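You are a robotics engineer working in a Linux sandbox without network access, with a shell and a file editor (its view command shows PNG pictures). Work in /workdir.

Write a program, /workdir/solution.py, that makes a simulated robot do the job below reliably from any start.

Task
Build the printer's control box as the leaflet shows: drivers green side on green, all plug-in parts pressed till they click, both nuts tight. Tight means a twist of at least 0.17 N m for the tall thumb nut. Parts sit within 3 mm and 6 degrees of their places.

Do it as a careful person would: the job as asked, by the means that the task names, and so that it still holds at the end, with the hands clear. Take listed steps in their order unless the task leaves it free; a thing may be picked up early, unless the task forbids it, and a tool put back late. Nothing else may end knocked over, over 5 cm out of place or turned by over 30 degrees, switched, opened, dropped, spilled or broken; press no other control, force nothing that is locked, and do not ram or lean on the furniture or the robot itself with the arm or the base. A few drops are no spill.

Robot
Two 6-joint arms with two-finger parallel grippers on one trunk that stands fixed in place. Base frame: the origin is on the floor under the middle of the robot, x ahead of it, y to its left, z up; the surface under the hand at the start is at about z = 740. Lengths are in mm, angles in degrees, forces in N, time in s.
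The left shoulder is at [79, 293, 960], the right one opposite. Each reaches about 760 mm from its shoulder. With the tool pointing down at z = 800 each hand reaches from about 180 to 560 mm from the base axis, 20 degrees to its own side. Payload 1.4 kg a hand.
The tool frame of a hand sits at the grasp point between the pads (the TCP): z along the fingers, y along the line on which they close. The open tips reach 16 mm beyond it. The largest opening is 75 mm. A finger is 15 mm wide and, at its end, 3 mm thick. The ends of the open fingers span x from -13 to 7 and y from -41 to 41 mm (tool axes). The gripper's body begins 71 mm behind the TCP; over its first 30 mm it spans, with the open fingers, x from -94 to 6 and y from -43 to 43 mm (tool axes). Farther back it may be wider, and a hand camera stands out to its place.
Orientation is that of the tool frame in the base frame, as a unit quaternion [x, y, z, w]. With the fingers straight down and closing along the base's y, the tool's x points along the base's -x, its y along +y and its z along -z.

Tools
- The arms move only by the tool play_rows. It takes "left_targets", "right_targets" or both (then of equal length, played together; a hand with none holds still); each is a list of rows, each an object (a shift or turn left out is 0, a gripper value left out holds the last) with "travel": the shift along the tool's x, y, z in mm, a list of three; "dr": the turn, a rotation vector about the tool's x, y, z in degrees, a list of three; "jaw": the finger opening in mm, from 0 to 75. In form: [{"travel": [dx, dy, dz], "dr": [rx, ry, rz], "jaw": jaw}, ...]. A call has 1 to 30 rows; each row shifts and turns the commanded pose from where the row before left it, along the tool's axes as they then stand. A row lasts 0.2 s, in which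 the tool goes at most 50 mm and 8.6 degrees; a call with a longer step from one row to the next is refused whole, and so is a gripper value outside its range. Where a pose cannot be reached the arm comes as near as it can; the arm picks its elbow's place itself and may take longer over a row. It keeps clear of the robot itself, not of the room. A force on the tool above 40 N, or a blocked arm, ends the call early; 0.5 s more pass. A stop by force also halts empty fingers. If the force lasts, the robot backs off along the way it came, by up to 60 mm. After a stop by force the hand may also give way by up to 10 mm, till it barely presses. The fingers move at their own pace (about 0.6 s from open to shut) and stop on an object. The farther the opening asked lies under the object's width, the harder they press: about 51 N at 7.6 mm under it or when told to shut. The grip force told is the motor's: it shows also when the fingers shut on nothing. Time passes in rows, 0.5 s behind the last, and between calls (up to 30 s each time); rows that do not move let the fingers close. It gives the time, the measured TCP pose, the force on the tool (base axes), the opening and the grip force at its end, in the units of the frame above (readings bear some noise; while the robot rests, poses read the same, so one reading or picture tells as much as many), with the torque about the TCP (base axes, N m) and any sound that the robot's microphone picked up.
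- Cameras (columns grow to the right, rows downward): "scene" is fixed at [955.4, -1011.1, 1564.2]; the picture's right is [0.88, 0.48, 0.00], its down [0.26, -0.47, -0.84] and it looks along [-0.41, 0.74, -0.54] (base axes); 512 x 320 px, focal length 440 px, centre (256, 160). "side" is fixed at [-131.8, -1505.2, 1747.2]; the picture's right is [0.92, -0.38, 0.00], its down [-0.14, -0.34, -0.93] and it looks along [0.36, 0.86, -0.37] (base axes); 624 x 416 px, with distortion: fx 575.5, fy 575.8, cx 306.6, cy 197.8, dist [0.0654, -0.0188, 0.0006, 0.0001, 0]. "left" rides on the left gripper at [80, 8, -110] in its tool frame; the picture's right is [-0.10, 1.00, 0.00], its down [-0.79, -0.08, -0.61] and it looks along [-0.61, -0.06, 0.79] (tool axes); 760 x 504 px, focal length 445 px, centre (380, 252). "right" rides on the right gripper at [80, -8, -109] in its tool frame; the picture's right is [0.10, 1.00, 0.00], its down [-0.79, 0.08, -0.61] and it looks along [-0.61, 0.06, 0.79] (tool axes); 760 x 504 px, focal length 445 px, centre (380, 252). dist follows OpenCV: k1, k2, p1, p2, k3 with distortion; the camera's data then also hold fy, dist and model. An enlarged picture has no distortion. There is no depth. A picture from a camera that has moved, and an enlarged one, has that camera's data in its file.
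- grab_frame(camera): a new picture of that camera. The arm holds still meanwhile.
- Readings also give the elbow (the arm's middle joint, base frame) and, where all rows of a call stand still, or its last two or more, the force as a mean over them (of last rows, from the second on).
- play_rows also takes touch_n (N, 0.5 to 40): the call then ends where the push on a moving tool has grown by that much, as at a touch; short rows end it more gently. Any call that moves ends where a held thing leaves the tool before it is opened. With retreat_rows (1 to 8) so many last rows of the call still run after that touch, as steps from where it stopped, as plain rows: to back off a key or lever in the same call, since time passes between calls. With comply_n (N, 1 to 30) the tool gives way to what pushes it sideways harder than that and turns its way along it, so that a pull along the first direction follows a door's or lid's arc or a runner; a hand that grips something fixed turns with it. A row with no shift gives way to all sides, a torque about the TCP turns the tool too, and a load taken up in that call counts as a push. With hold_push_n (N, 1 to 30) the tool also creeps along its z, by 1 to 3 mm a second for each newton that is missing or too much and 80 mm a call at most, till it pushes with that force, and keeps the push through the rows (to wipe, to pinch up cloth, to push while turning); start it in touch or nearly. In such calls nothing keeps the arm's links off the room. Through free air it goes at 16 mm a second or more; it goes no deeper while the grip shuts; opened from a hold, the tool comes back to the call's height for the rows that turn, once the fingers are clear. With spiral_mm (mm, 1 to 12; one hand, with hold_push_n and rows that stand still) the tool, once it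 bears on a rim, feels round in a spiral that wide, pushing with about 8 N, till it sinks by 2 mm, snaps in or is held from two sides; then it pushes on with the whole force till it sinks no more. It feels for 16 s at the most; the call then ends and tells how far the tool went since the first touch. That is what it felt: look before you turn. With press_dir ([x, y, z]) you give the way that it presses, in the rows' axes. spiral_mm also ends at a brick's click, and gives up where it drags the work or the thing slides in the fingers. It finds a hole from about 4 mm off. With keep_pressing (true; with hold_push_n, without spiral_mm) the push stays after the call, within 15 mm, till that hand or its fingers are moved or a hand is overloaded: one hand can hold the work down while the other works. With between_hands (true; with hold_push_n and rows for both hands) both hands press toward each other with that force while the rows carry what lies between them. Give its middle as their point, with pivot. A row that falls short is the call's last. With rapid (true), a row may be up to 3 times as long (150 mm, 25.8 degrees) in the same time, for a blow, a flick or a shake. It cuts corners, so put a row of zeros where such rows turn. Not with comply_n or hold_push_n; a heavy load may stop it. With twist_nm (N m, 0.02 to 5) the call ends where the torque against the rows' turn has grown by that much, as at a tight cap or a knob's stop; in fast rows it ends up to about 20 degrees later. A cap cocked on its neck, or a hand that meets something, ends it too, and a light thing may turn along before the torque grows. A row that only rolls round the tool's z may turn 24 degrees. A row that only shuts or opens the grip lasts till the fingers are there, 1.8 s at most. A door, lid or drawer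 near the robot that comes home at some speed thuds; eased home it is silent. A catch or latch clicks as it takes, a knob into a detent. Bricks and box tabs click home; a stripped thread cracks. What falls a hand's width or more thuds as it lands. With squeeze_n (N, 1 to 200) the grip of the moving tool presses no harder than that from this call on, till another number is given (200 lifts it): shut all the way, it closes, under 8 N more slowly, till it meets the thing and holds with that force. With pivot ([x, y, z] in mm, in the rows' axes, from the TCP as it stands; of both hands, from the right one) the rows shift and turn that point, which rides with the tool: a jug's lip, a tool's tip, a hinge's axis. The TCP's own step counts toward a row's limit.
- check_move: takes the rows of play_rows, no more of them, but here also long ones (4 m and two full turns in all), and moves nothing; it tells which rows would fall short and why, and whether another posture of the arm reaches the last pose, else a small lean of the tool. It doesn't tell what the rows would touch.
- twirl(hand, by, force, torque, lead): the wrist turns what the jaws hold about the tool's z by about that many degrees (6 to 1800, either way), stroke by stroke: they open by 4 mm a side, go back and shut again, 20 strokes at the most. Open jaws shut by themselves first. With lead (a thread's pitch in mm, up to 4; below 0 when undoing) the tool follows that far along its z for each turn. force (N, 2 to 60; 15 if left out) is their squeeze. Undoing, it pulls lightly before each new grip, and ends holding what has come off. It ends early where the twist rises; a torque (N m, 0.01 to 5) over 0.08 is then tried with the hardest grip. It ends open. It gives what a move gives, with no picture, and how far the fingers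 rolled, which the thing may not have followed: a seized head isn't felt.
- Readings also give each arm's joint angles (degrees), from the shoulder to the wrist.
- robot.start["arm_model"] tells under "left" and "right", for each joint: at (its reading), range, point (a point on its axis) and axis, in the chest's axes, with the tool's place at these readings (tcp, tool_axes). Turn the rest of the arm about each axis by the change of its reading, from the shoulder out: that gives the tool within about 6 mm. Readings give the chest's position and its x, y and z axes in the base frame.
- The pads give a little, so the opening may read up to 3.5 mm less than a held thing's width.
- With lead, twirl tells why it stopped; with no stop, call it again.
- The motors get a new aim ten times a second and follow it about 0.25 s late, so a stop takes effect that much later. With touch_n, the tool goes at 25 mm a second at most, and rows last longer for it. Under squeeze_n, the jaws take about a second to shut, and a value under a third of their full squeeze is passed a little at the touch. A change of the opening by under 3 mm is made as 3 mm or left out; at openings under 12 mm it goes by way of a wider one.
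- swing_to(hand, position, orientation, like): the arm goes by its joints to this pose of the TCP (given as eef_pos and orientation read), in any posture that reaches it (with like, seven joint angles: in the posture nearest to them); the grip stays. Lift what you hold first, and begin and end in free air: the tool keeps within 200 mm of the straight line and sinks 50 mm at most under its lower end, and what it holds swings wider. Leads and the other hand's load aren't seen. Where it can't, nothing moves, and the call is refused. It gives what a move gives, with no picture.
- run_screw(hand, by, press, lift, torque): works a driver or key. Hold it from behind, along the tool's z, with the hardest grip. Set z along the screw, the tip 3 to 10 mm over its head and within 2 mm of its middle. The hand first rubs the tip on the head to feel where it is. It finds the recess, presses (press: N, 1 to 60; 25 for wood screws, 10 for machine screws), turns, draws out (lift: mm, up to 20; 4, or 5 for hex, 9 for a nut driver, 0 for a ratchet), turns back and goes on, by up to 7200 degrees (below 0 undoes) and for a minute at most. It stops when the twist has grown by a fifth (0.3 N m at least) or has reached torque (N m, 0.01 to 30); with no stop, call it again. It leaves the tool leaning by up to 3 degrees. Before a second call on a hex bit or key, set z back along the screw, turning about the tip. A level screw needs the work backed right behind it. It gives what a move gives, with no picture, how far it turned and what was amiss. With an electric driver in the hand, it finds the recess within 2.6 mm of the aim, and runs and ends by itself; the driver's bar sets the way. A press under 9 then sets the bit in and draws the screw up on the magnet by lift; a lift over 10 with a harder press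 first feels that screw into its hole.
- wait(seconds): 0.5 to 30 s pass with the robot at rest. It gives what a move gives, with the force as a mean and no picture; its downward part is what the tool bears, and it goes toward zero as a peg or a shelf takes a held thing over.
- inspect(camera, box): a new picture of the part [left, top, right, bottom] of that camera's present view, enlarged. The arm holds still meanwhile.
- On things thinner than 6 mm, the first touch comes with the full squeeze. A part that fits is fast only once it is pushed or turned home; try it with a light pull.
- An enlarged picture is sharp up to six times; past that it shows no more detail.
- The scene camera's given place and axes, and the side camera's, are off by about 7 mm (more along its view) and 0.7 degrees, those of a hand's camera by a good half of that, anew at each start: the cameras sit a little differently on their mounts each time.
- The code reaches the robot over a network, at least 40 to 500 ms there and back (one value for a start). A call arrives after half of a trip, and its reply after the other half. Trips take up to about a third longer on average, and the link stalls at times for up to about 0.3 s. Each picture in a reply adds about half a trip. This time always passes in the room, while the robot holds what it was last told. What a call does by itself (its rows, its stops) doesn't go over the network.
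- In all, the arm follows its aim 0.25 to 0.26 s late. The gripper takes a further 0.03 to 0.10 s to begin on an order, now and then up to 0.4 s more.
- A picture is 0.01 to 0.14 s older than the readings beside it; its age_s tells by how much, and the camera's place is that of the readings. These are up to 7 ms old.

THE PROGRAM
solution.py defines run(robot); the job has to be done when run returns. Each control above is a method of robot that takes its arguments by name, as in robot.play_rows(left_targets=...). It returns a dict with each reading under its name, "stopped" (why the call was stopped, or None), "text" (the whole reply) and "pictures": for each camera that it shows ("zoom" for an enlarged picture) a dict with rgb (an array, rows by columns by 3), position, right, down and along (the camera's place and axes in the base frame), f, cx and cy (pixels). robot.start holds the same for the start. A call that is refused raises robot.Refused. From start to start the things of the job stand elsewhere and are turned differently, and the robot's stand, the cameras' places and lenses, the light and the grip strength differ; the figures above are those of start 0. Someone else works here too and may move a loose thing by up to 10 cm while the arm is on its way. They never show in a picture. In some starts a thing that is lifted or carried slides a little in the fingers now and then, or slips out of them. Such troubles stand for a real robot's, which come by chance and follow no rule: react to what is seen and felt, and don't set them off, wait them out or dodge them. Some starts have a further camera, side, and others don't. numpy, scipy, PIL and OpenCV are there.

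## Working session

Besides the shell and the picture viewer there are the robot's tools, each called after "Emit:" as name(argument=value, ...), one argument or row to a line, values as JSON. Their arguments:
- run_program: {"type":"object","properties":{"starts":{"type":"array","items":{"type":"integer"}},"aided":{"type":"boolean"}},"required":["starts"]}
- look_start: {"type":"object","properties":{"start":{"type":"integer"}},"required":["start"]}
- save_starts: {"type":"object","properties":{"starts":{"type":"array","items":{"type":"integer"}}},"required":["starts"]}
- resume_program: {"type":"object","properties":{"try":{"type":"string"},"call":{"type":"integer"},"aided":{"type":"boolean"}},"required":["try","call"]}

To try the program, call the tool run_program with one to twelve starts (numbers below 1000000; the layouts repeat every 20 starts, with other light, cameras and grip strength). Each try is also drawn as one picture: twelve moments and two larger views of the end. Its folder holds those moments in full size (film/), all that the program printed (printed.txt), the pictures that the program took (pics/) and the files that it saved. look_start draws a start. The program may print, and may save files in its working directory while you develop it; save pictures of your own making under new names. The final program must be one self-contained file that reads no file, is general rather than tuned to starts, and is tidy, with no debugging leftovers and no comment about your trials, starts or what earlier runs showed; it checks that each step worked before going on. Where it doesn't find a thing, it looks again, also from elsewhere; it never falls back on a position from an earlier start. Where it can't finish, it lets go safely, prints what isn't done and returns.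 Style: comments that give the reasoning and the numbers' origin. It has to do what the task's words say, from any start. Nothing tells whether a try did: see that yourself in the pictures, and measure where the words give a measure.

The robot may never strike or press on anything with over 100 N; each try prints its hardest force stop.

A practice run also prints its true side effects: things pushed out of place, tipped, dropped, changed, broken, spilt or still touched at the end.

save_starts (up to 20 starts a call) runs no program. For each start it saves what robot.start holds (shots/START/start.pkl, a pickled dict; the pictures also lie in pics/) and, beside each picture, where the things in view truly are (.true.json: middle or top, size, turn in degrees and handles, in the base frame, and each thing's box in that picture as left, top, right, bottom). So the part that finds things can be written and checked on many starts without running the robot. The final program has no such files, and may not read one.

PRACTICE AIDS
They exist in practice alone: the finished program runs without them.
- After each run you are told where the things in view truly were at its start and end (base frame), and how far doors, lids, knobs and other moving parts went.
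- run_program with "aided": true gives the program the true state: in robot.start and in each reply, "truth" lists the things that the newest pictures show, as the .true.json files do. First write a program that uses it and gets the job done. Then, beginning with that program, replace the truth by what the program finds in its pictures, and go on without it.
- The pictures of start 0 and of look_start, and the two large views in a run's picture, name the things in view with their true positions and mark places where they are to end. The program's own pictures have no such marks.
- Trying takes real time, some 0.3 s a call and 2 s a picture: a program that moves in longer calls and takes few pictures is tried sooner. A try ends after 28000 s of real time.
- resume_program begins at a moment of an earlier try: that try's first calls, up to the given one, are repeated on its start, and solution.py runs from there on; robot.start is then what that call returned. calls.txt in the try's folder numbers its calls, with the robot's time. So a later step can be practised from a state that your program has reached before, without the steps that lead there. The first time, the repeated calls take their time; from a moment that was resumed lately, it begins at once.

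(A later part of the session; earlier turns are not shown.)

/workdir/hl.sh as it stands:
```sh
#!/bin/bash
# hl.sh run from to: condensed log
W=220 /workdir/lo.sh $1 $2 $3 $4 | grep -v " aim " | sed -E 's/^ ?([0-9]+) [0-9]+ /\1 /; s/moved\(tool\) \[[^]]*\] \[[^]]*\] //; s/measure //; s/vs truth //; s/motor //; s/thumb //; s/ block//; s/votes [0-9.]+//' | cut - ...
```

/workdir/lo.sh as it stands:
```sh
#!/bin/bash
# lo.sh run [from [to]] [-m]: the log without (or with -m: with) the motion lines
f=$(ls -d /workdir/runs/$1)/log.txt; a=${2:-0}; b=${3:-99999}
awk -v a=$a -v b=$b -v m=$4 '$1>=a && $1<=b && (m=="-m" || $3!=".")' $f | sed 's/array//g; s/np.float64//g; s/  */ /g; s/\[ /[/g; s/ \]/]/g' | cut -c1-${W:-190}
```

```bash
cd /workdir && C=210 ./hl.sh 028_start204 1330 1420 | grep -v "^[0-9]* *\. " | cut -c1-210 | head -70
```

```text
1331 r nut OK q0.47 a0.94 n181 [2.3 2.9 1.3] yaw 65/80 tilt 1/0 
1332 r hood OK q0.44 a0.85 n758 [2. 2.7 3.3] yaw -85/-85 tilt 1/0 
1334 r nut OK q0.47 a0.94 n180 [2.7 3.2 1.] yaw 65/80 tilt 1/0 
1335 r hood OK q0.43 a0.83 n571 [2.3 2.2 2.7] yaw -85/-86 tilt 1/0 
1335 peck 0 nut 0.6 6.6 off [-0.4 0.5 6.6] [0.1 0.2 0.2] 
1335 == checkpoint 1335 inserted nut
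1340 == checkpoint 1340 started
1340 tighten 6.710725522829433 right 100 24.000000000000004 [378.4 239.7 804.7] [-2.6 -46.9 -88.3]
1352 r hood OK q0.51 a0.95 n388 [2. 2.7 2.8] yaw -85/-86 tilt 1/0 
1355 r hood OK q0.52 a0.95 n292 [0.9 3.6 2.8] yaw -86/-86 tilt 1/0 
1358 r hood OK q0.54 a0.94 n575 [2.6 1.9 3.8] yaw -86/-85 tilt 1/0 
1365 stroke False False 100 w 22.4 at [1.4 -4.4 46.5] F [-0.7 -3.4 0.2] Tq [1. -11. 4.] <418 90 787 y-79 t0> <407 175 755 y-85 t0>
1368 r hood OK q0.51 a0.94 n481 [3.4 1.7 2.9] yaw -85/-85 tilt 1/0 
1372 stroke False False 99 w 22.7 at [0.8 -4.4 47.6] F [-1.2 -2.4 -0.8] Tq [-5. 0. -1.] <419 89 787 y-177 t0> <407 174 755 y-85 t0>
1375 r hood OK q0.49 a0.88 n531 [3.7 2.5 2.9] yaw -82/-82 tilt 1/0 
1379 stroke False False 100 w 22.7 at [0.9 -2. 47.5] F [-2.1 -2.8 0.1] Tq [3. -4. 3.] <429 87 787 y108 t0> <411 171 755 y-81 t0>
1382 r hood OK q0.51 a0.95 n534 [2.3 2.8 2.7] yaw -81/-82 tilt 1/0 
1386 stroke False False 99 w 22.4 at [1. -3.2 50.6] F [0.2 0.2 -1.3] Tq [-9. 4. 2.] <427 87 789 y9 t1> <411 170 756 y-82 t1>
1389 r hood OK q0.53 a0.95 n522 [3.8 1.7 1.9] yaw -82/-82 tilt 1/0 
1393 stroke False False 100 w 23.0 at [-1. -4.9 49.6] F [-1.3 -1.7 0.3] Tq [0. -5. 5.] <429 86 788 y-89 t1> <411 170 756 y-81 t1>
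1396 r hood OK q0.52 a0.94 n543 [3.6 1.7 2.2] yaw -82/-82 tilt 1/0 
1399 stroke False True 74 w 23.0 at [2.8 -5. 45.6] F [1.6 0.4 0.4] Tq [9. 0. -4.] <428 84 786 y-161 t0> <411 169 755 y-82 t0>
1402 r hood OK q0.54 a0.96 n452 [3.7 1.6 1.6] yaw -82/-82 tilt 1/0 
1405 stroke True False 99 w 22.1 at [0. -4.6 47.] F [-1. -1.2 -0.2] Tq [-14. -17. 0.] <428 84 786 y104 t0> <411 168 755 y-82 t1>
1408 r hood BAD q0.12 a0.49 n559 [5. 13. 0.1] yaw -82/-53 tilt 1/2 
1414 TROUBLE the box has moved
1418 identify l hood OK [403.4 165.3 766.] q0.60 a0.91 n652 low 10 [0.4 0.8 -2.2] yaw -72/-72 tilt 1/0
1418 tighten 6.663459914396443 right 100 24.000000000000004 [390.3 221.5 799.] [-2.6 -46.9 -88.3]
```

View /workdir/runs/028_start204/film.png

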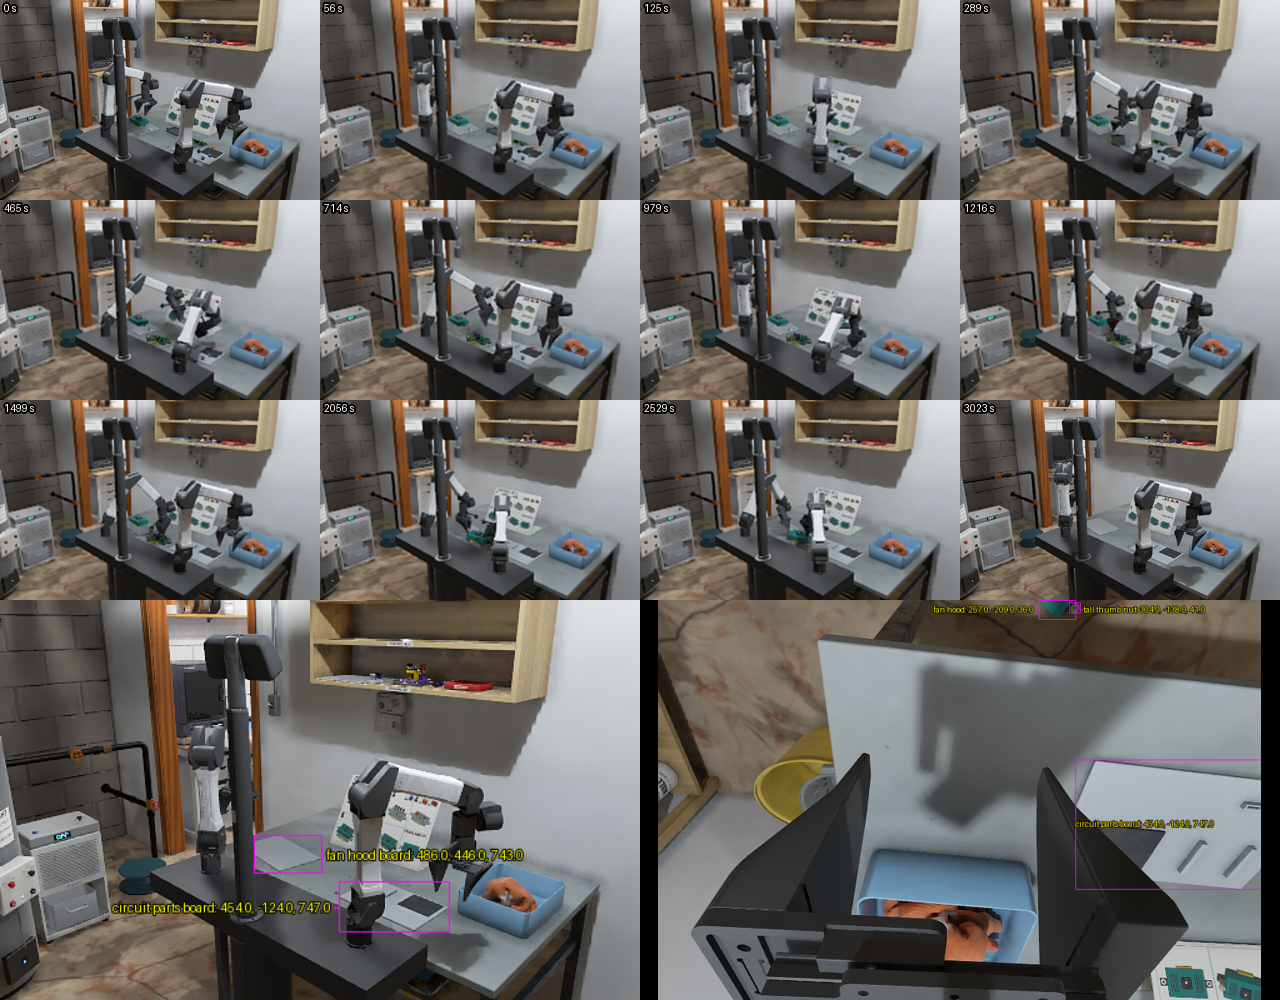

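```bash
cd /workdir && W=230 ./lo.sh 028_start204 1396 1456 -m | cut -c1-200
```

```text
1396 2552 measure r hood OK q0.52 a0.94 n543 moved(tool) [-0.1 -0.8 -0.3] [-0. -0. -0.4] vs truth [3.6 1.7 2.2] yaw -82/-82 tilt 1/0 
1397 2556 . r 2 d [2.5 2. 2.4] at [435.7 84.7 808.1] F [-2.3 -1.5 -1.1] w 40.0 
1398 2558 . r 1 d [0 0 0] [0] {'squeeze_n': 14} at [435.2 84.8 806.] F [-1. 0.4 0.4] w 23.0 
1399 2561 . r 15 d [1.5 8.8 -2.2] {'twist_nm': 0.1} at [429.4 83.7 806.9] F [1.6 0.4 0.4] w 23.0 stopped in row 12 (right hand): the torque grew by the amount asked; the commanded pose is now the meas
1399 2561 stroke False True 74 w 23.0 at [2.8 -5. 45.6] F [1.6 0.4 0.4] Tq [9. 0. -4.] <428 84 786 y-161 t0> <411 169 755 y-82 t0>
1400 2562 . r 1 d [0 0 0] [40.0] at [430.3 77.9 806.5] F [2.5 -0.2 1.1] w 39.7 
1401 2565 . r 11 d [-11.3 -8.1 6.1] at [442.4 90.5 807.9] F [-0.5 -2.4 0.1] w 40.0 
1402 2565 measure r hood OK q0.54 a0.96 n452 moved(tool) [1.2 1. 0.1] [0.1 0. 0.3] vs truth [3.7 1.6 1.6] yaw -82/-82 tilt 1/0 
1403 2569 . r 2 d [4.8 9. -3.] at [433.9 83.8 807.6] F [-0.6 -0.6 0.] w 40.0 
1404 2570 . r 1 d [0 0 0] [0] {'squeeze_n': 200} at [433.9 83.9 807.5] F [0.4 0.1 0.3] w 22.1 
1405 2574 . r 15 d [1.8 8.3 -2.2] {'twist_nm': 0.26} at [427.1 85.2 808.3] F [-1. -1.2 -0.2] w 22.1 
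1405 2574 stroke True False 99 w 22.1 at [0. -4.6 47.] F [-1. -1.2 -0.2] Tq [-14. -17. 0.] <428 84 786 y104 t0> <411 168 755 y-82 t1>
1406 2575 . r 1 d [0 0 0] [40.0] at [425.6 77.7 807.9] F [2. 0. 3.1] w 40.0 
1407 2579 . r 15 d [-16.8 -8.6 9.3] at [461.6 97.4 814.2] F [3.8 0.5 1.4] w 40.6 
1408 2579 measure r hood BAD q0.12 a0.49 n559 moved(tool) [0.5 -1.3 -0.6] [-0.4 0.1 -0.4] vs truth [5. 13. 0.1] yaw -82/-53 tilt 1/2 
1409 2584 . r 4 d [-10.9 -3.5 -22.2] at [452.7 92.5 829.4] F [1.5 0.6 -0.9] w 40.3 
1410 2585 . r 2 d [-10.2 -2.2 -21.7] at [448.3 91.4 853.4] F [-0.9 0. -0.4] w 40.0 
1411 2591 . r 25 d [459.9 -44.4 -234.9] at [247.6 -435.4 971.8] F [0.3 -0.1 -1.2] w 40.0 
1412 2593 . l 4 d [14.3 -6.7 -19.5] at [359.6 227.2 812.1] F [-2.5 -1.2 5.8] w 0.0 
1413 2594 . l 3 d [17.5 -10.4 -31.9] at [371.9 233.9 839.8] F [0.7 -0.6 -1.3] w 0.0 
1414 2597 . l 13 d [47.9 195.1 -177.1] at [247.9 438.6 969.1] F [0. -0.4 -0.3] w 0.0 
1414 2597 TROUBLE the box has moved
1415 2600 . l 11 d [-126. -203.9 -14.3] at [337.1 212.7 981.4] F [-0.6 0.2 0.4] w 0.0 
1416 2602 . l 1 d [0 0 0] [75.0] at [336.9 213.2 980.6] F [0.3 -0.5 0.6] w 74.9 
1418 2602 identify l hood OK [403.4 165.3 766.] q0.60 a0.91 n652 low 10 vs truth [0.4 0.8 -2.2] yaw -72/-72 tilt 1/0
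1418 2602 tighten 6.663459914396443 right 100 24.000000000000004 [390.3 221.5 799.] [-2.6 -46.9 -88.3]
1419 2609 . l 16 d [-78.4 27.6 140.6] at [395.1 222.6 831.4] F [-0.4 0.5 0.5] w 74.9 
1420 2610 . l 1 d [0 0 0] [0] {'squeeze_n': 200} at [394. 222.4 830.1] F [1.2 -0.2 0.2] w 0.0 
1421 2612 . l 3 d [-6.5 8.2 21.8] at [393.5 221.6 806.7] F [0.1 0.6 0.2] w 0.0 
1422 2613 . l 2 d [0.8 1.2 0.7] at [391. 222.9 803.9] F [1.1 1.2 1.9] w 0.0 
1423 2614 . l 2 d [0.9 -2.2 -1.3] at [391.8 221.1 806.1] F [0.5 -1.2 -0.8] w 0.0 
1424 2616 . l 8 d [0 0 0] {'hold_push_n': 5, 'press_dir': [-0.3426780208616353, 0.32454139746976723, 0.8816147998682435]} at [392.1 220.9 802.8] F [-1.3 2.3 5.3] w 0.0 
1425 2618 . l 5 d [0 0 0] {'hold_push_n': 20, 'press_dir': [-0.3463455817383772, 0.33272657780449005, 0.8771190126960068], 'keep_pressing': True} at [391.4 220. 800.7] F [0.2 12.2 21.8] w 0.0 
1426 2623 . r 24 d [-430.5 62.1 209.8] at [442.6 55.2 844.6] F [1.4 1.2 -0.1] w 40.0 
1427 2624 . r 2 d [-2.4 1.4 -0.1] at [441.5 55.9 842.7] F [1.5 -0.1 -0.2] w 40.0 
1428 2625 . r 2 d [-2.3 0.4 -2.2] at [440.3 57.4 844.5] F [1.4 2.1 -0.6] w 40.0 
1429 2625 measure r hood OK q0.54 a0.92 n353 moved(tool) [-3.9 -0.6 -4.6] [0.2 -1.1 -0.6] vs truth [0.9 3.5 3.6] yaw -72/-72 tilt 1/0 
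1430 2628 . r 2 d [-2.7 -1.7 16.6] at [440.4 66.3 833.5] F [-0.6 -1.8 -0.8] w 40.0 
1431 2629 . r 2 d [1.1 0.1 3.] at [439.6 66.9 830.1] F [-1.1 -0.9 0.] w 40.0 
1432 2629 measure r hood OK q0.60 a0.95 n299 moved(tool) [0.8 0.2 0.7] [0.1 -0.2 -0.1] vs truth [0.8 3. 2.6] yaw -72/-72 tilt 1/0 
1433 2632 . r 2 d [1.1 -0.4 15.5] at [438.2 72.2 815.9] F [-1.3 -0.6 -0.1] w 40.0 
1434 2633 . r 2 d [0.3 -1. 0.3] at [438.8 72.2 815.2] F [-0.8 -1.5 -0.4] w 40.0 
1435 2633 measure r hood OK q0.61 a0.94 n506 moved(tool) [0.3 0. -0.3] [-0.1 0.1 0.] vs truth [0.8 2.7 2.7] yaw -72/-72 tilt 1/0 
1436 2636 . r 2 d [0. -0.5 4.4] at [439.7 74.7 811.2] F [-1.8 -0.9 0.1] w 40.0 
1437 2637 . r 2 d [0.5 0.8 -0.2] at [439.7 74.4 811.7] F [-1.7 -1.3 0.1] w 40.0 
1438 2638 . r 2 d [0.4 0.8 0.3] at [437. 73.5 808.9] F [1.6 0.9 0.3] w 40.0 
1439 2639 . r 2 d [-1.1 -2.1 1.9] at [440.5 77.2 810.4] F [-1.3 -1.5 -0.6] w 40.0 
1440 2640 . r 2 d [2.1 2.1 2.1] at [437.7 74.4 804.2] F [0.4 0.7 0.1] w 40.0 
1441 2642 . r 1 d [0 0 0] [0] {'squeeze_n': 14} at [439.4 74.9 805.6] F [1.2 1.2 2.8] w 23.0 
1442 2646 . r 15 d [3.2 9.8 -2.7] {'twist_nm': 0.1} at [430.8 73.1 806.7] F [0.5 -3.5 -2.6] w 23.0 
1442 2646 stroke False False 100 w 23.0 at [2.3 -6.2 45.9] F [0.5 -3.5 -2.6] Tq [9. 3. -1.] <431 71 785 y30 t0> <401 152 755 y-73 t0>
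1443 2647 . r 1 d [0 0 0] [40.0] at [430.1 66.3 807.8] F [-0.6 -4.8 -0.8] w 39.7 
1444 2651 . r 15 d [-21. -8.9 11.1] at [463.6 89.2 809.4] F [1.2 0.4 1.7] w 39.7 
1445 2651 measure r hood BAD q0.09 a0.38 n504 moved(tool) [6.4 7.4 1.3] [0.6 0.1 0.9] vs truth [34.7 58.7 -6.3] yaw -73/-13 tilt 1/3 
1446 2656 . r 4 d [-10.9 -3.5 -22.2] at [454.9 82.5 823.9] F [0.6 0.4 -3.7] w 40.0 
1447 2658 . r 3 d [-12.4 -2.6 -26.8] at [456. 80.8 853.7] F [-0.4 0.6 -4.9] w 40.0 
1448 2664 . r 25 d [452.7 -19.7 -230.3] at [250.2 -440.4 965.1] F [0.2 -0.5 -5.1] w 40.0 
1449 2665 . l 4 d [9.2 -7.6 -22.] at [391.3 220.2 798.2] F [0.9 -0.1 -0.6] w 0.0 
1450 2666 . l 4 d [18.9 -15.9 -46.] at [391. 220. 848.9] F [0.1 0. -0.9] w 0.0 
1451 2670 . l 13 d [56.7 217.2 -173.2] at [249.1 438.8 971.2] F [0.1 1. -0.2] w 0.0 
1451 2670 TROUBLE the box has moved
1452 2673 . l 11 d [-125.7 -203.9 -11.7] at [341.6 213.7 983.9] F [-0.6 0.9 -1.4] w 0.0 
1453 2674 . l 1 d [0 0 0] [75.0] at [340.5 214.7 983.2] F [1.6 0.6 0.1] w 74.9 
1455 2678 . l 12 d [-8.7 59.1 2.6] at [390.3 252.9 979.4] F [0.3 0.4 -0.3] w 74.9 
```

```bash
cd /workdir && W=230 ./lo.sh 028_start204 1363 1396 -m | cut -c1-150; sed -n 1405,1409p runs/028_start204/calls.txt | cut -c1-400; cat src/20_arm.py
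```

```text
1363 2481 . r 2 d [2.2 2.9 2.6] at [425.1 91.9 808.6] F [0.8 0.3 0.] w 40.0 
1364 2483 . r 1 d [0 0 0] [0] {'squeeze_n': 14} at [424.4 90.7 807.7] F [0.2 0.1 -0.5] w 22.4 
1365 2486 . r 15 d [1.4 9.3 -1.9] {'twist_nm': 0.1} at [418.1 91.6 808.5] F [-0.7 -3.4 0.2] w 22.4 
1365 2486 stroke False False 100 w 22.4 at [1.4 -4.4 46.5] F [-0.7 -3.4 0.2] Tq [1. -11. 4.] <418 90 787 y-79 t0> <407 175 755 y-85 t0>
1366 2488 . r 1 d [0 0 0] [40.0] at [417.6 91.3 808.4] F [1.9 0.3 3.] w 39.4 
1367 2491 . r 15 d [-7.2 -7.4 4.7] at [425.7 96.2 807.9] F [-1.2 -1.9 -0.4] w 39.4 
1368 2491 measure r hood OK q0.51 a0.94 n481 moved(tool) [2.4 -0.7 -0.1] [-0.3 0.1 -0.3] vs truth [3.4 1.7 2.9] yaw -85/-85 tilt 1/0 
1369 2495 . r 2 d [6.2 0.2 -2.9] at [426.5 88.2 806.5] F [0.5 1.1 0.3] w 39.4 
1370 2496 . r 2 d [-1.7 0.1 -0.8] at [425.1 89.6 806.9] F [-0.2 0.2 -1.] w 39.4 
1371 2498 . r 1 d [0 0 0] [0] {'squeeze_n': 14} at [425. 90. 807.8] F [-2.8 -1.9 0.6] w 22.7 
1372 2502 . r 15 d [0.4 6.8 -1.5] {'twist_nm': 0.1} at [419.5 90.1 808.8] F [-1.2 -2.4 -0.8] w 22.7 
1372 2502 stroke False False 99 w 22.7 at [0.8 -4.4 47.6] F [-1.2 -2.4 -0.8] Tq [-5. 0. -1.] <419 89 787 y-177 t0> <407 174 755 y-85 t0>
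1373 2503 . r 1 d [0 0 0] [40.0] at [419. 83.1 808.7] F [0.4 -2.6 0.5] w 39.4 
1374 2507 . r 15 d [-16.8 -6.5 8.9] at [437.6 100.3 810.4] F [0.8 -0.3 0.6] w 39.7 
1375 2507 measure r hood OK q0.49 a0.88 n531 moved(tool) [2.2 -3.2 -1.] [-1.5 -0.3 -3.1] vs truth [3.7 2.5 2.9] yaw -82/-82 tilt 1/0 
1376 2510 . r 2 d [11.8 4.6 -3.3] at [434. 86.6 807.4] F [-1.5 -1.2 0.4] w 39.7 
1377 2512 . r 2 d [-1.2 -0.8 0.1] at [433.8 89. 806.] F [1.9 1.8 -0.8] w 39.7 
1378 2514 . r 1 d [0 0 0] [0] {'squeeze_n': 14} at [434.3 89.6 807.3] F [2.9 -0.1 3.1] w 22.7 
1379 2517 . r 15 d [2.3 5.1 -2.3] {'twist_nm': 0.1} at [430.2 88.5 808.6] F [-2.1 -2.8 0.1] w 22.7 
1379 2517 stroke False False 100 w 22.7 at [0.9 -2. 47.5] F [-2.1 -2.8 0.1] Tq [3. -4. 3.] <429 87 787 y108 t0> <411 171 755 y-81 t0>
1380 2518 . r 1 d [0 0 0] [40.0] at [429.9 88.8 809.1] F [-1.4 -2.3 -0.1] w 39.7 
1381 2522 . r 15 d [-5. -3.2 3.5] at [434.4 92.6 808.2] F [-2. -2.3 0.1] w 39.7 
1382 2522 measure r hood OK q0.51 a0.95 n534 moved(tool) [0.7 0.5 -0.1] [-0.3 0.1 -0.3] vs truth [2.3 2.8 2.7] yaw -81/-82 tilt 1/0 
1383 2526 . r 2 d [5.1 0.4 -1.8] at [432.8 87. 804.] F [1.9 1.8 -0.6] w 39.7 
1384 2527 . r 2 d [-1.5 -2. -3.4] at [436.7 88. 808.1] F [-0.6 -0.6 -0.2] w 39.7 
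1385 2529 . r 1 d [0 0 0] [0] {'squeeze_n': 14} at [436.4 88.2 808.1] F [-0.7 -1.3 0.5] w 22.4 
1386 2532 . r 15 d [5. 7.1 -3.6] {'twist_nm': 0.1} at [429.3 87.5 811.5] F [0.2 0.2 -1.3] w 22.4 
1386 2532 stroke False False 99 w 22.4 at [1. -3.2 50.6] F [0.2 0.2 -1.3] Tq [-9. 4. 2.] <427 87 789 y9 t1> <411 170 756 y-82 t1>
1387 2534 . r 1 d [0 0 0] [40.0] at [428.7 86.8 812.8] F [-2.2 -1.3 0.] w 39.4 
1388 2537 . r 15 d [-7.1 -5.5 4.6] at [437.7 88.2 811.3] F [-1.5 -0.1 -0.1] w 39.4 
1389 2537 measure r hood OK q0.53 a0.95 n522 moved(tool) [1.8 -0.3 -1.1] [0.4 0.2 0.6] vs truth [3.8 1.7 1.9] yaw -82/-82 tilt 1/0 
1390 2541 . r 2 d [3.9 3.9 1.5] at [431.8 84. 805.] F [2. 0.9 -0.3] w 39.4 
1391 2542 . r 2 d [-1.8 -2.5 -2.7] at [435.1 85.8 809.8] F [1.3 0.4 -0.9] w 39.4 
1392 2544 . r 1 d [0 0 0] [0] {'squeeze_n': 14} at [434.2 84.5 809.1] F [-0.2 0.8 0.2] w 23.0 
1393 2548 . r 15 d [2. 9.1 -2.4] {'twist_nm': 0.1} at [426.8 87.2 811.2] F [-1.3 -1.7 0.3] w 23.0 
1393 2548 stroke False False 100 w 23.0 at [-1. -4.9 49.6] F [-1.3 -1.7 0.3] Tq [0. -5. 5.] <429 86 788 y-89 t1> <411 170 756 y-81 t1>
1394 2549 . r 1 d [0 0 0] [40.0] at [426.9 87.1 811.3] F [-0.9 -2.8 0.8] w 40.0 
1395 2552 . r 15 d [-3.5 -8. 3.1] at [437.3 86.4 811.8] F [0.8 1.2 0.9] w 40.0 
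1396 2552 measure r hood OK q0.52 a0.94 n543 moved(tool) [-0.1 -0.8 -0.3] [-0. -0. -0.4] vs truth [3.6 1.7 2.2] yaw -82/-82 tilt 1/0 
1405 2573.9 s play_rows
1406 2575.4 s play_rows
1407 2579.1 s play_rows
1408 2579.3 s inspect
1409 2584.2 s play_rows


# ---------------------------------------------------------------------------
# Kinematics
# ---------------------------------------------------------------------------

TABLE = 740
DOWN = np.diag([-1.0, 1.0, -1.0])
# The arms stand on a plate: the x of its front, and the z of its underside and top.
PLATE = 152, 800, 848


class Arm:
    """One arm, with the lengths and ranges of robot.start["arm_model"]; side is 1 (left) or -1.

    The readings miss the true pose by some degrees. That is taken as an offset in each joint
    and a shift of the arm's foot, which calibrate() finds from pictures.
    """

    SHOULDER, UPPER, FORE, KINK, WRIST = 20, 264, 245, 60, 74
    TOOL = np.array([44, 0, 166.3])
    # The elbow stays 20 degrees (8 mm) short of straight and the fifth joint 15 short of its ends,
    # since the tool is hard to steer there. The first joint keeps the arm ahead of the mast.
    LOW = np.array([-85, -88, 34, -88, 17, -118])
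    HIGH = np.array([78, 118, 175, 88, 163, 118])
    # The robot keeps balls like these (x, y, z, radius) round camera, wrist, body and fingertips off itself.
    # They, the plate and the radii in clearance() are fitted to what check_move refuses.
    BALLS = np.array([[84, 0, -121, 33], [-43, 0, -200, 47], [-54, 0, -110, 50]] + [
        [x, side * y, z, radius] for side in (1, -1)
        for x, y, z, radius in ((-82, 48, -62, 32), (-44, 44, -45, 34), (-9, 45, -55, 35), (-2, 35, 5, 26))])
    HULL = BALLS[:, :3]

    def __init__(self, side):
        self.side, self.foot = side, np.array([60, 300 * side, 960.0])
        self.offsets, self.foot_shift = np.zeros(6), np.zeros(3)

    def forward(self, q):
        """The pose that is read at these joint angles."""
        R, at = np.eye(3), self.foot
        for vector, link in ((-self.side * q[0] * Z, self.SHOULDER * X), (q[1] * Y, self.UPPER * Z),
                             ((q[2] - 90) * Y, self.FORE * X + self.KINK * Z), (q[3] * Y, self.WRIST * X)):
            R = R @ turn(vector)
            at = at + R @ link
        R = R @ turn(self.side * (q[4] - 90) * Z) @ turn(-self.side * q[5] * X) @ turn(90 * Y)
        return pose(R, at + R @ self.TOOL)

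    def inverse(self, T):
        """Joint angles for a read pose, or a stack of them; beyond reach the elbow comes out straight."""
        wrist = T[..., :3, 3] - T[..., :3, :3] @ self.TOOL - self.foot
        swing = np.arctan2(wrist[..., 1], wrist[..., 0])
        out = np.stack([np.cos(swing), np.sin(swing), 0 * swing], -1)
        y, z = (((v * out).sum(-1), (v * np.cross(Z, out)).sum(-1), v[..., 2])
                for v in (T[..., :3, 1], T[..., :3, 2]))
        yaw = np.arcsin(np.clip(z[1], -1, 1))
        pitch = (np.arctan2(-z[2], z[0]) + np.pi / 2) % (2 * np.pi) - np.pi / 2
        cos, sin = np.cos(pitch), np.sin(pitch)
        roll = np.arctan2(sin * y[0] + cos * y[2], np.cos(yaw) * y[1] - np.sin(yaw) * (cos * y[0] - sin * y[2]))
        far = (wrist * out).sum(-1) - self.SHOULDER - self.WRIST * cos
        high = wrist[..., 2] + self.WRIST * sin
        a, b, c = self.UPPER, np.hypot(self.FORE, self.KINK), np.hypot(far, high)
        lean = np.arctan2(far, high) - np.arccos(np.clip((a * a + c * c - b * b) / (2 * a * c), -1, 1))
        bend = np.arccos(np.clip((c * c - a * a - b * b) / (2 * a * b), -1, 1)) + np.arctan2(self.KINK, self.FORE)
        return np.degrees(np.stack([-self.side * swing, lean, bend, pitch - lean - bend + np.pi / 2,
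                                    np.pi / 2 + self.side * yaw, -self.side * roll], -1))

    def true_pose(self, q):
        return shift(self.foot_shift) @ self.forward(q + self.offsets)

    def joints(self, T):
        """The joint readings at which the tool truly has pose T."""
        return self.inverse(shift(-self.foot_shift) @ T) - self.offsets

    def nearest(self, T):
        """The joints within their ranges that come nearest to T: the TCP keeps its place, the attitude gives way."""
        def misses(q):
            off = inv(T) @ self.true_pose(q)
            return np.r_[off[:3, 3], turn_of(off) / 3]

        wanted, bounds = self.joints(T), (self.LOW - [0, 0, 2, 0, 6, 0], self.HIGH + [0, 0, 0, 0, 6, 0])
        q = np.clip(wanted, *bounds)
        return q if (q == wanted).all() else least_squares(misses, q, bounds=bounds, method='dogbox', max_nfev=8).x

    def placed(self, q, at):
        """The pose with the TCP at this point, and the tool standing to the arm's plane as at these joints."""
        T = self.true_pose(q)
        old, new = (turn(self.side * q[0] * Z) @ (point - self.foot) for point in (T[:3, 3], at))
        swing = heading(new) - np.degrees(np.arcsin(np.clip(old[1] / norm(new[:2]), -1, 1)))
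        return pose(turn(swing * Z) @ T[:3, :3], at)

    def clearance(self, T):
        """How far the hand at this pose, or at each of a stack, is from the plate, the shoulder and the upper arm."""
        swing, lean = np.moveaxis(np.radians(self.joints(T)[..., None, :2] * [-self.side, 1]), -1, 0)
        out = np.stack([np.cos(swing), np.sin(swing), 0 * swing], -1)
        upper = np.sin(lean)[..., None] * out + np.cos(lean)[..., None] * Z
        balls = carry_each(T, self.HULL)
        x, z = balls[..., 0] - PLATE[0], np.maximum(PLATE[1] - balls[..., 2], balls[..., 2] - PLATE[2])
        gaps = [np.where((x > 0) & (z > 0), np.hypot(x, z), np.maximum(x, z))]
        for start, way, length, radius in ((self.foot, -Z, 80, 45), (self.foot + self.SHOULDER * out, upper, self.UPPER, 35)):
            along = np.clip(((balls - start) * way).sum(-1, keepdims=True), 0, length)
            gaps.append(norm(balls - start - along * way, axis=-1) - radius)
        return (np.min(gaps, axis=0) - self.BALLS[:, 3]).min(-1)

    def cleared(self, T, least):
        """T, shifted in small steps until the hand has this much clearance."""
        for _ in range(20):
            if self.clearance(T) >= least:
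                break
            poses = np.array([shift(5 * way) @ T for way in (X, Y, -Y, Z)])
            T = poses[self.clearance(poses).argmax()]
        return T

    def line(self, A, B):
        """Poses from A to B: straight, but no nearer to the robot's body than at the ends."""
        least = min(self.clearance(A), self.clearance(B), 12) - 0.1
        return [self.cleared(blend(A, B, share), least) for share in np.linspace(0, 1, int(gap(A, B)[0] / 25) + 2)[1:]]

    def room(self, T):
        """How many degrees the tightest joint has left at this true pose; below 0 it is out of reach.
        A degree is worth about 3 mm, and so the hand's clearance counts too."""
        q = self.joints(T)
        return np.minimum(np.minimum(q - self.LOW, self.HIGH - q).min(-1), 1.5 + self.clearance(T) / 3)


def calibrate(sightings):
    """Fit both arms' errors to sightings (arm, joints, pose in the tool's frame) of one resting thing.

    Returns how far (mm) each sighting then lies from the others.
    """
    arms = list(dict.fromkeys(arm for arm, _, _ in sightings))
    arm, q, seen = sightings[0]
    start = arm.true_pose(q) @ seen

    def misses(x):
        thing, rows, doubts = start @ shift(x[:3]) @ spin(x[3:6]), [], []
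        for arm, values in zip(arms, x[6:].reshape(-1, 9)):
            arm.offsets, arm.foot_shift = values[:6], values[6:]
            # The light wrist joints err most, and with the tool down the TCP is read within some mm.
            plain = pose(DOWN, arm.foot + [350, -100 * arm.side, -160])
            doubts += [arm.offsets / [1, 1, 1, 4, 4, 4], (arm.true_pose(arm.inverse(plain)) - plain)[:3, 3] / 4]
        for arm, q, seen in sightings:
            off = inv(thing) @ arm.true_pose(q) @ seen
            rows.append(np.r_[off[:3, 3] / 1.2, turn_of(off) / 0.4])
        return np.concatenate(rows + doubts)

    x = least_squares(misses, np.zeros(6 + 9 * len(arms))).x
    x = least_squares(misses, x, loss='cauchy', f_scale=2).x
    return 1.2 * norm(misses(x)[:6 * len(sightings)].reshape(-1, 6)[:, :3], axis=1)
```

```bash
cd /workdir && echo 213; W=200 ./lo.sh 028_start213 1036 1050 -m | cut -c1-170; C=150 ./hl.sh 028_start213 1215 1250 | head -14; echo 216; C=150 ./hl.sh 028_start216 1095 1300 | head -60
```

```text
213
1036 1906 . l 5 d [0 0 0] {'hold_push_n': 2, 'press_dir': [0.000107960799598698, 0.008300292816102051, 0.9999655461482824]} at [452.7 95.9 812.5] F [0. -1.2 3.1] w 22.0 s
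1037 1908 . l 5 d [0 0 0] {'comply_n': 1} at [452.7 95.9 812.5] F [0.8 -1.9 4.9] w 22.0 stops so far: 1, the hardest at 40 N
1038 1909 . l 1 d [0 0 0] [32.0] at [452.2 95.2 812.4] F [-1.2 0.5 0.1] w 32.0 stops so far: 1, the hardest at 40 N
1039 1910 . l 5 d [-0.2 2.2 -44.9] at [452.5 95.6 854.1] F [0. -0.1 -0.6] w 32.0 stops so far: 1, the hardest at 40 N
1039 1910 == checkpoint 1039 started
1039 1910 tighten 5.182310825271345 left 140 0.0 [312.3 57.2 796.7] [-0.6 69.4 -72.]
1040 1914 . l 16 d [363.2 139.6 -114.9] at [248.7 443.3 971.] F [-0.3 -0.3 -0.9] w 32.0 stops so far: 1, the hardest at 40 N
1041 1920 . r 28 d [-276.7 200.9 284.4] at [304.5 56.4 824.5] F [1. -0.6 1.6] w 22.0 stops so far: 1, the hardest at 40 N
1042 1921 . r 1 d [0 0 0] [0] {'squeeze_n': 200} at [304.8 56.5 823.7] F [-0.4 -0.7 0.3] w 0.0 stops so far: 1, the hardest at 40 N
1043 1923 . r 3 d [15.2 0.7 17.3] at [306.4 59.1 804.9] F [-2.9 -6.1 12.6] w 0.0 stops so far: 1, the hardest at 40 N
1044 1925 . r 8 d [0 0 0] {'hold_push_n': 5, 'press_dir': [0.6589251540378106, 0.25336455958531456, 0.7082542208292067]} at [306.7 59.3 805.3] F [-2. -4.6 7.9] w 0.0 stop
1045 1926 . l 4 d [-0.3 1.1 -25.] at [248.4 443.4 995.7] F [-1.2 0.5 -0.5] w 32.0 stops so far: 1, the hardest at 40 N
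1046 1927 . l 2 d [-0. 0. -0.] at [248.4 443.4 995.7] F [-0.6 0.1 -0.5] w 32.0 stops so far: 1, the hardest at 40 N
1047 1928 . r 4 d [-16.7 -5. -18.] at [307.4 57.5 826.] F [0.5 0. 0.4] w 0.0 stops so far: 1, the hardest at 40 N
1048 1929 . r 2 d [-13.8 -4.3 -15.3] at [307. 57.7 845.5] F [0.3 0.1 0.] w 0.0 stops so far: 1, the hardest at 40 N
1049 1935 . r 27 d [293.1 -162.8 -284.4] at [249.1 -435.4 971.] F [-0.4 1.2 0.1] w 0.0 stops so far: 1, the hardest at 40 N
1049 1935 TROUBLE the right hand does not bear where it should
1050 1939 . l 14 d [-80.6 -339.5 2.7] at [252.9 90.6 982.2] F [-0.5 0.7 -0.9] w 32.0 stops so far: 1, the hardest at 40 N
1224 TROUBLE the right hand does not bear where it should
1228 identify r hood OK [372.8 101.8 766.] q0.55 a0.94 n665 low 17 [3.8 -1.1 5.] yaw 0/-180 tilt 1/0
1228 tighten 5.187254033490042 left 140 0.0 [316.2 59.6 803.9] [-0.6 69.4 -72.]
1237 l hood OK q0.79 a0.96 n525 [1.3 1.2 -3.3] yaw 0/-180 tilt 1/0 
1240 l hood OK q0.78 a0.96 n434 [0.8 -0.3 -3.2] yaw 0/180 tilt 1/0 
1243 l hood OK q0.77 a0.96 n738 [0.8 0. -3.6] yaw -0/180 tilt 1/0 
1250 stroke False False 139 w 23.2 at [-1.2 0.4 46.5] F [2. -0.6 3.6] Tq [-1. 1. 4.] <453 105 786 y-179 t0> <367 101 754 y0 t0>
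216
1098 == checkpoint 1098 done 9
1098 pick nut 10.1 left [423.6 203.1 750.] w14 pad[-1. -0. 7.] a-90
1102 l nut OK q0.52 a0.89 n175 [-0.9 1.6 -3.8] yaw 147/87 tilt 81/81 
1105 l nut OK q0.42 a0.95 n176 [-0.5 2.1 -4.] yaw 147/87 tilt 80/81 
1108 l nut OK q0.44 a0.94 n170 [0.4 2.9 -4.2] yaw 148/87 tilt 80/81 
1116 holding w14 pad[-1.8 0. 7.2] a-92 finish inf onward 10.0
1116 pass 10.3 w24 pad[0. 0. 34.] a+0 [441.6 -51.7 881.3] [24.2 -79.4 -55.7]
1117 TROUBLE the nut slipped in the left hand
1122 identify r nut BAD [604.8 61.7 753.9] q0.21 a0.82 n157 low -6 [149.4 -24.3 -29.3] yaw -147/-168 tilt 53/0
1123 identify r nut BAD [602.5 168.3 753.9] q0.20 a0.81 n151 low -3 [145.6 79.3 -26.6] yaw -48/-168 tilt 56/0
1126 identify r nut BAD [474.2 97.7 753.9] q0.30 a0.85 n197 low 6 [16.4 -14.8 -10.9] yaw -4/-168 tilt 156/0
1127 identify r nut BAD [610.9 166.7 753.9] q0.17 a0.74 n156 low -12 [156.8 70.3 -36.3] yaw 108/-168 tilt 61/0
1132 identify l nut BAD [630.4 -75.3 753.9] q0.09 a0.77 n178 low -7 [172.7 -124.8 -59.5] yaw 22/-22 tilt 64/180
1133 identify l nut BAD [611.2 40.7 753.9] q0.14 a0.76 n164 low -6 [151.4 -9.8 -56.6] yaw 74/-22 tilt 55/180
1137 identify r nut BAD [618.6 -51.8 753.9] q0.13 a0.70 n162 low -12 [160.5 -103.3 -59.] yaw 22/-22 tilt 40/180
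1138 identify r nut BAD [706.2 39. 753.9] q0.22 a0.86 n179 low -6 [257.9 3.4 -53.] yaw -69/-22 tilt 34/180
1139 identify r nut BAD [612.8 -171.3 753.9] q0.29 a0.41 n147 low -9 [177. -227.4 -54.5] yaw 1/-22 tilt 15/180
1142 identify r nut BAD [605.3 -34.8 753.9] q0.28 a0.47 n147 low 3 [166.9 -75.6 -43.8] yaw 5/-22 tilt 33/180
1146 identify l nut BAD [596.1 38.1 753.9] q0.15 a0.76 n152 low -13 [143.7 -46.9 -33.4] yaw 169/-168 tilt 42/0
1147 identify l nut BAD [593.6 142.9 753.9] q0.27 a0.66 n132 low -15 [141.7 60.1 -33.6] yaw -3/-168 tilt 20/0
1148 identify l nut OK [442.1 27.9 753.9] q0.46 a0.69 n162 low 19 [-3.1 -7.6 -28.6] yaw -92/-22 tilt 43/180
1148 pick nut 48.6 left [443.9 38.4 779.4] w24 pad[1. 0. 34.3] a+34
1152 l nut OK q0.29 a0.57 n126 [-2.1 -7.9 -28.3] yaw -91/-22 tilt 44/180 
1153 TROUBLE the nut is turned otherwise than it seemed
1153 pick nut 23.5 left [444.9 38.1 779.7] w24 pad[-0. -0. 34.] a+0
1156 l nut BAD q0.89 a1.00 n1 [-5.7 -6.4 -41.9] yaw -102/-22 tilt 63/180 
1158 l nut BAD q0.59 a0.86 n5 [-15.1 -4.7 -42.3] yaw -74/-22 tilt 68/180 
1159 TROUBLE the nut is not where it was
1163 identify r nut BAD [484.4 91.8 753.9] q0.17 a0.71 n211 low 0 [52.9 1.5 -24.3] yaw 41/-168 tilt 60/0
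1164 identify r nut BAD [634. -48.7 753.9] q0.14 a0.72 n163 low -4 [180.1 -83.7 -57.9] yaw 114/-22 tilt 67/180
1165 identify r nut BAD [611.1 58. 753.9] q0.20 a0.79 n158 low -4 [156.4 -26.5 -29.5] yaw -69/-168 tilt 65/0
1170 identify l nut BAD [628.1 -81.2 753.9] q0.10 a0.74 n166 low -7 [176.1 -124.1 -61.5] yaw -1/-22 tilt 70/180
1171 identify l nut BAD [604.7 144.3 753.9] q0.14 a0.76 n158 low -8 [150.5 52.6 -31.7] yaw 157/-168 tilt 55/0
1172 identify l nut BAD [608.3 37.6 753.9] q0.11 a0.76 n155 low -6 [153.1 -3. -57.3] yaw 163/-22 tilt 61/180
1175 identify l nut BAD [498.1 41.9 753.9] q0.24 a0.80 n228 low -9 [52.4 -5.3 -53.4] yaw 62/-22 tilt 143/180
1176 identify l nut BAD [608.8 149.8 753.9] q0.16 a0.77 n149 low -5 [156.4 64.4 -29.9] yaw -50/-168 tilt 61/0
1177 identify l nut BAD [471.5 47.4 753.9] q0.26 a0.66 n197 low 10 [31.8 -1.2 -47.] yaw -8/-22 tilt 86/180
1181 identify r nut BAD [619.3 -51.8 753.9] q0.13 a0.68 n155 low -8 [163.7 -86.4 -55.6] yaw 125/-22 tilt 42/180
1182 identify r nut BAD [709.8 39.4 753.9] q0.21 a0.90 n177 low -8 [266. -15.3 -57.5] yaw -94/-22 tilt 52/180
1183 identify r nut BAD [613.4 -170.9 753.9] q0.31 a0.40 n147 low -10 [178.7 -228. -55.8] yaw 1/-22 tilt 15/180
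1187 identify l nut BAD [630.1 -75.8 753.9] q0.10 a0.80 n170 low -10 [179. -115.1 -62.8] yaw 17/-22 tilt 64/180
1190 identify l nut BAD [471. 41.7 753.9] q0.20 a0.79 n196 low -7 [19.3 -48.5 -31.5] yaw 131/-168 tilt 60/0
1191 identify l nut BAD [620. -183.6 753.9] q0.34 a0.34 n163 low -4 [184. -231.5 -50.1] yaw 6/-22 tilt 29/180
1197 identify r nut BAD [473.9 99.7 753.9] q0.27 a0.74 n210 low -11 [30.6 18.3 -28.3] yaw 76/-168 tilt 137/0
1201 identify l nut BAD [443.2 547.9 753.9] q0.20 a0.74 n187 low -7 [-4.9 442.9 -31.9] yaw 137/-168 tilt 61/0
1211 identify r nut BAD [608.3 -155.5 753.9] q0.40 a0.48 n149 low -7 [170.2 -189.5 -52.8] yaw -0/-22 tilt 24/180
1214 identify r nut BAD [604.4 -34. 753.9] q0.29 a0.47 n146 low -3 [166.5 -70.9 -49.8] yaw 5/-22 tilt 33/180
1214 TROUBLE the nut is not to be found again
1217 identify r nut OK [427.8 104.3 753.9] q0.32 a0.80 n196 low 16 [-6.9 -16.8 -1.8] yaw 2/-168 tilt 161/0
1217 pick nut 22.1 left [439.1 76.2 779.2] w14 pad[0.3 -0. 8.] a-165
1222 l nut OK q0.39 a0.92 n32 [-0.9 -4.7 -9.8] yaw 55/-168 tilt 143/0 
1223 TROUBLE the nut is turned otherwise than it seemed
1223 pick nut 63.2 left [445.1 88.3 771.2] w14 pad[0.3 0. 8.] a+163
1226 l nut BAD q0.17 a0.31 n81 [1.7 -4. -8.6] yaw 52/-168 tilt 122/0 
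1229 l nut BAD q0.12 a0.54 n29 [-1.7 -3.8 -8.5] yaw 68/-168 tilt 157/0 
1230 TROUBLE the nut is not where it was
1234 identify l nut BAD [513.2 55.7 753.9] q0.16 a0.81 n211 low -12 [74.1 -25.2 -36.5] yaw 146/-168 tilt 58/0
1235 identify l nut BAD [480.4 51.2 753.9] q0.24 a0.63 n190 low 18 [37.8 6.2 -39.2] yaw 109/-22 tilt 82/180
1236 identify l nut BAD [616.4 42.8 753.9] q0.15 a0.76 n152 low -5 [157.8 -7. -57.2] yaw -60/-22 tilt 64/180
1239 identify l nut BAD [467. 36.5 753.9] q0.26 a0.71 n175 low -15 [18.1 -6.1 -63.2] yaw -35/-22 tilt 42/180
```

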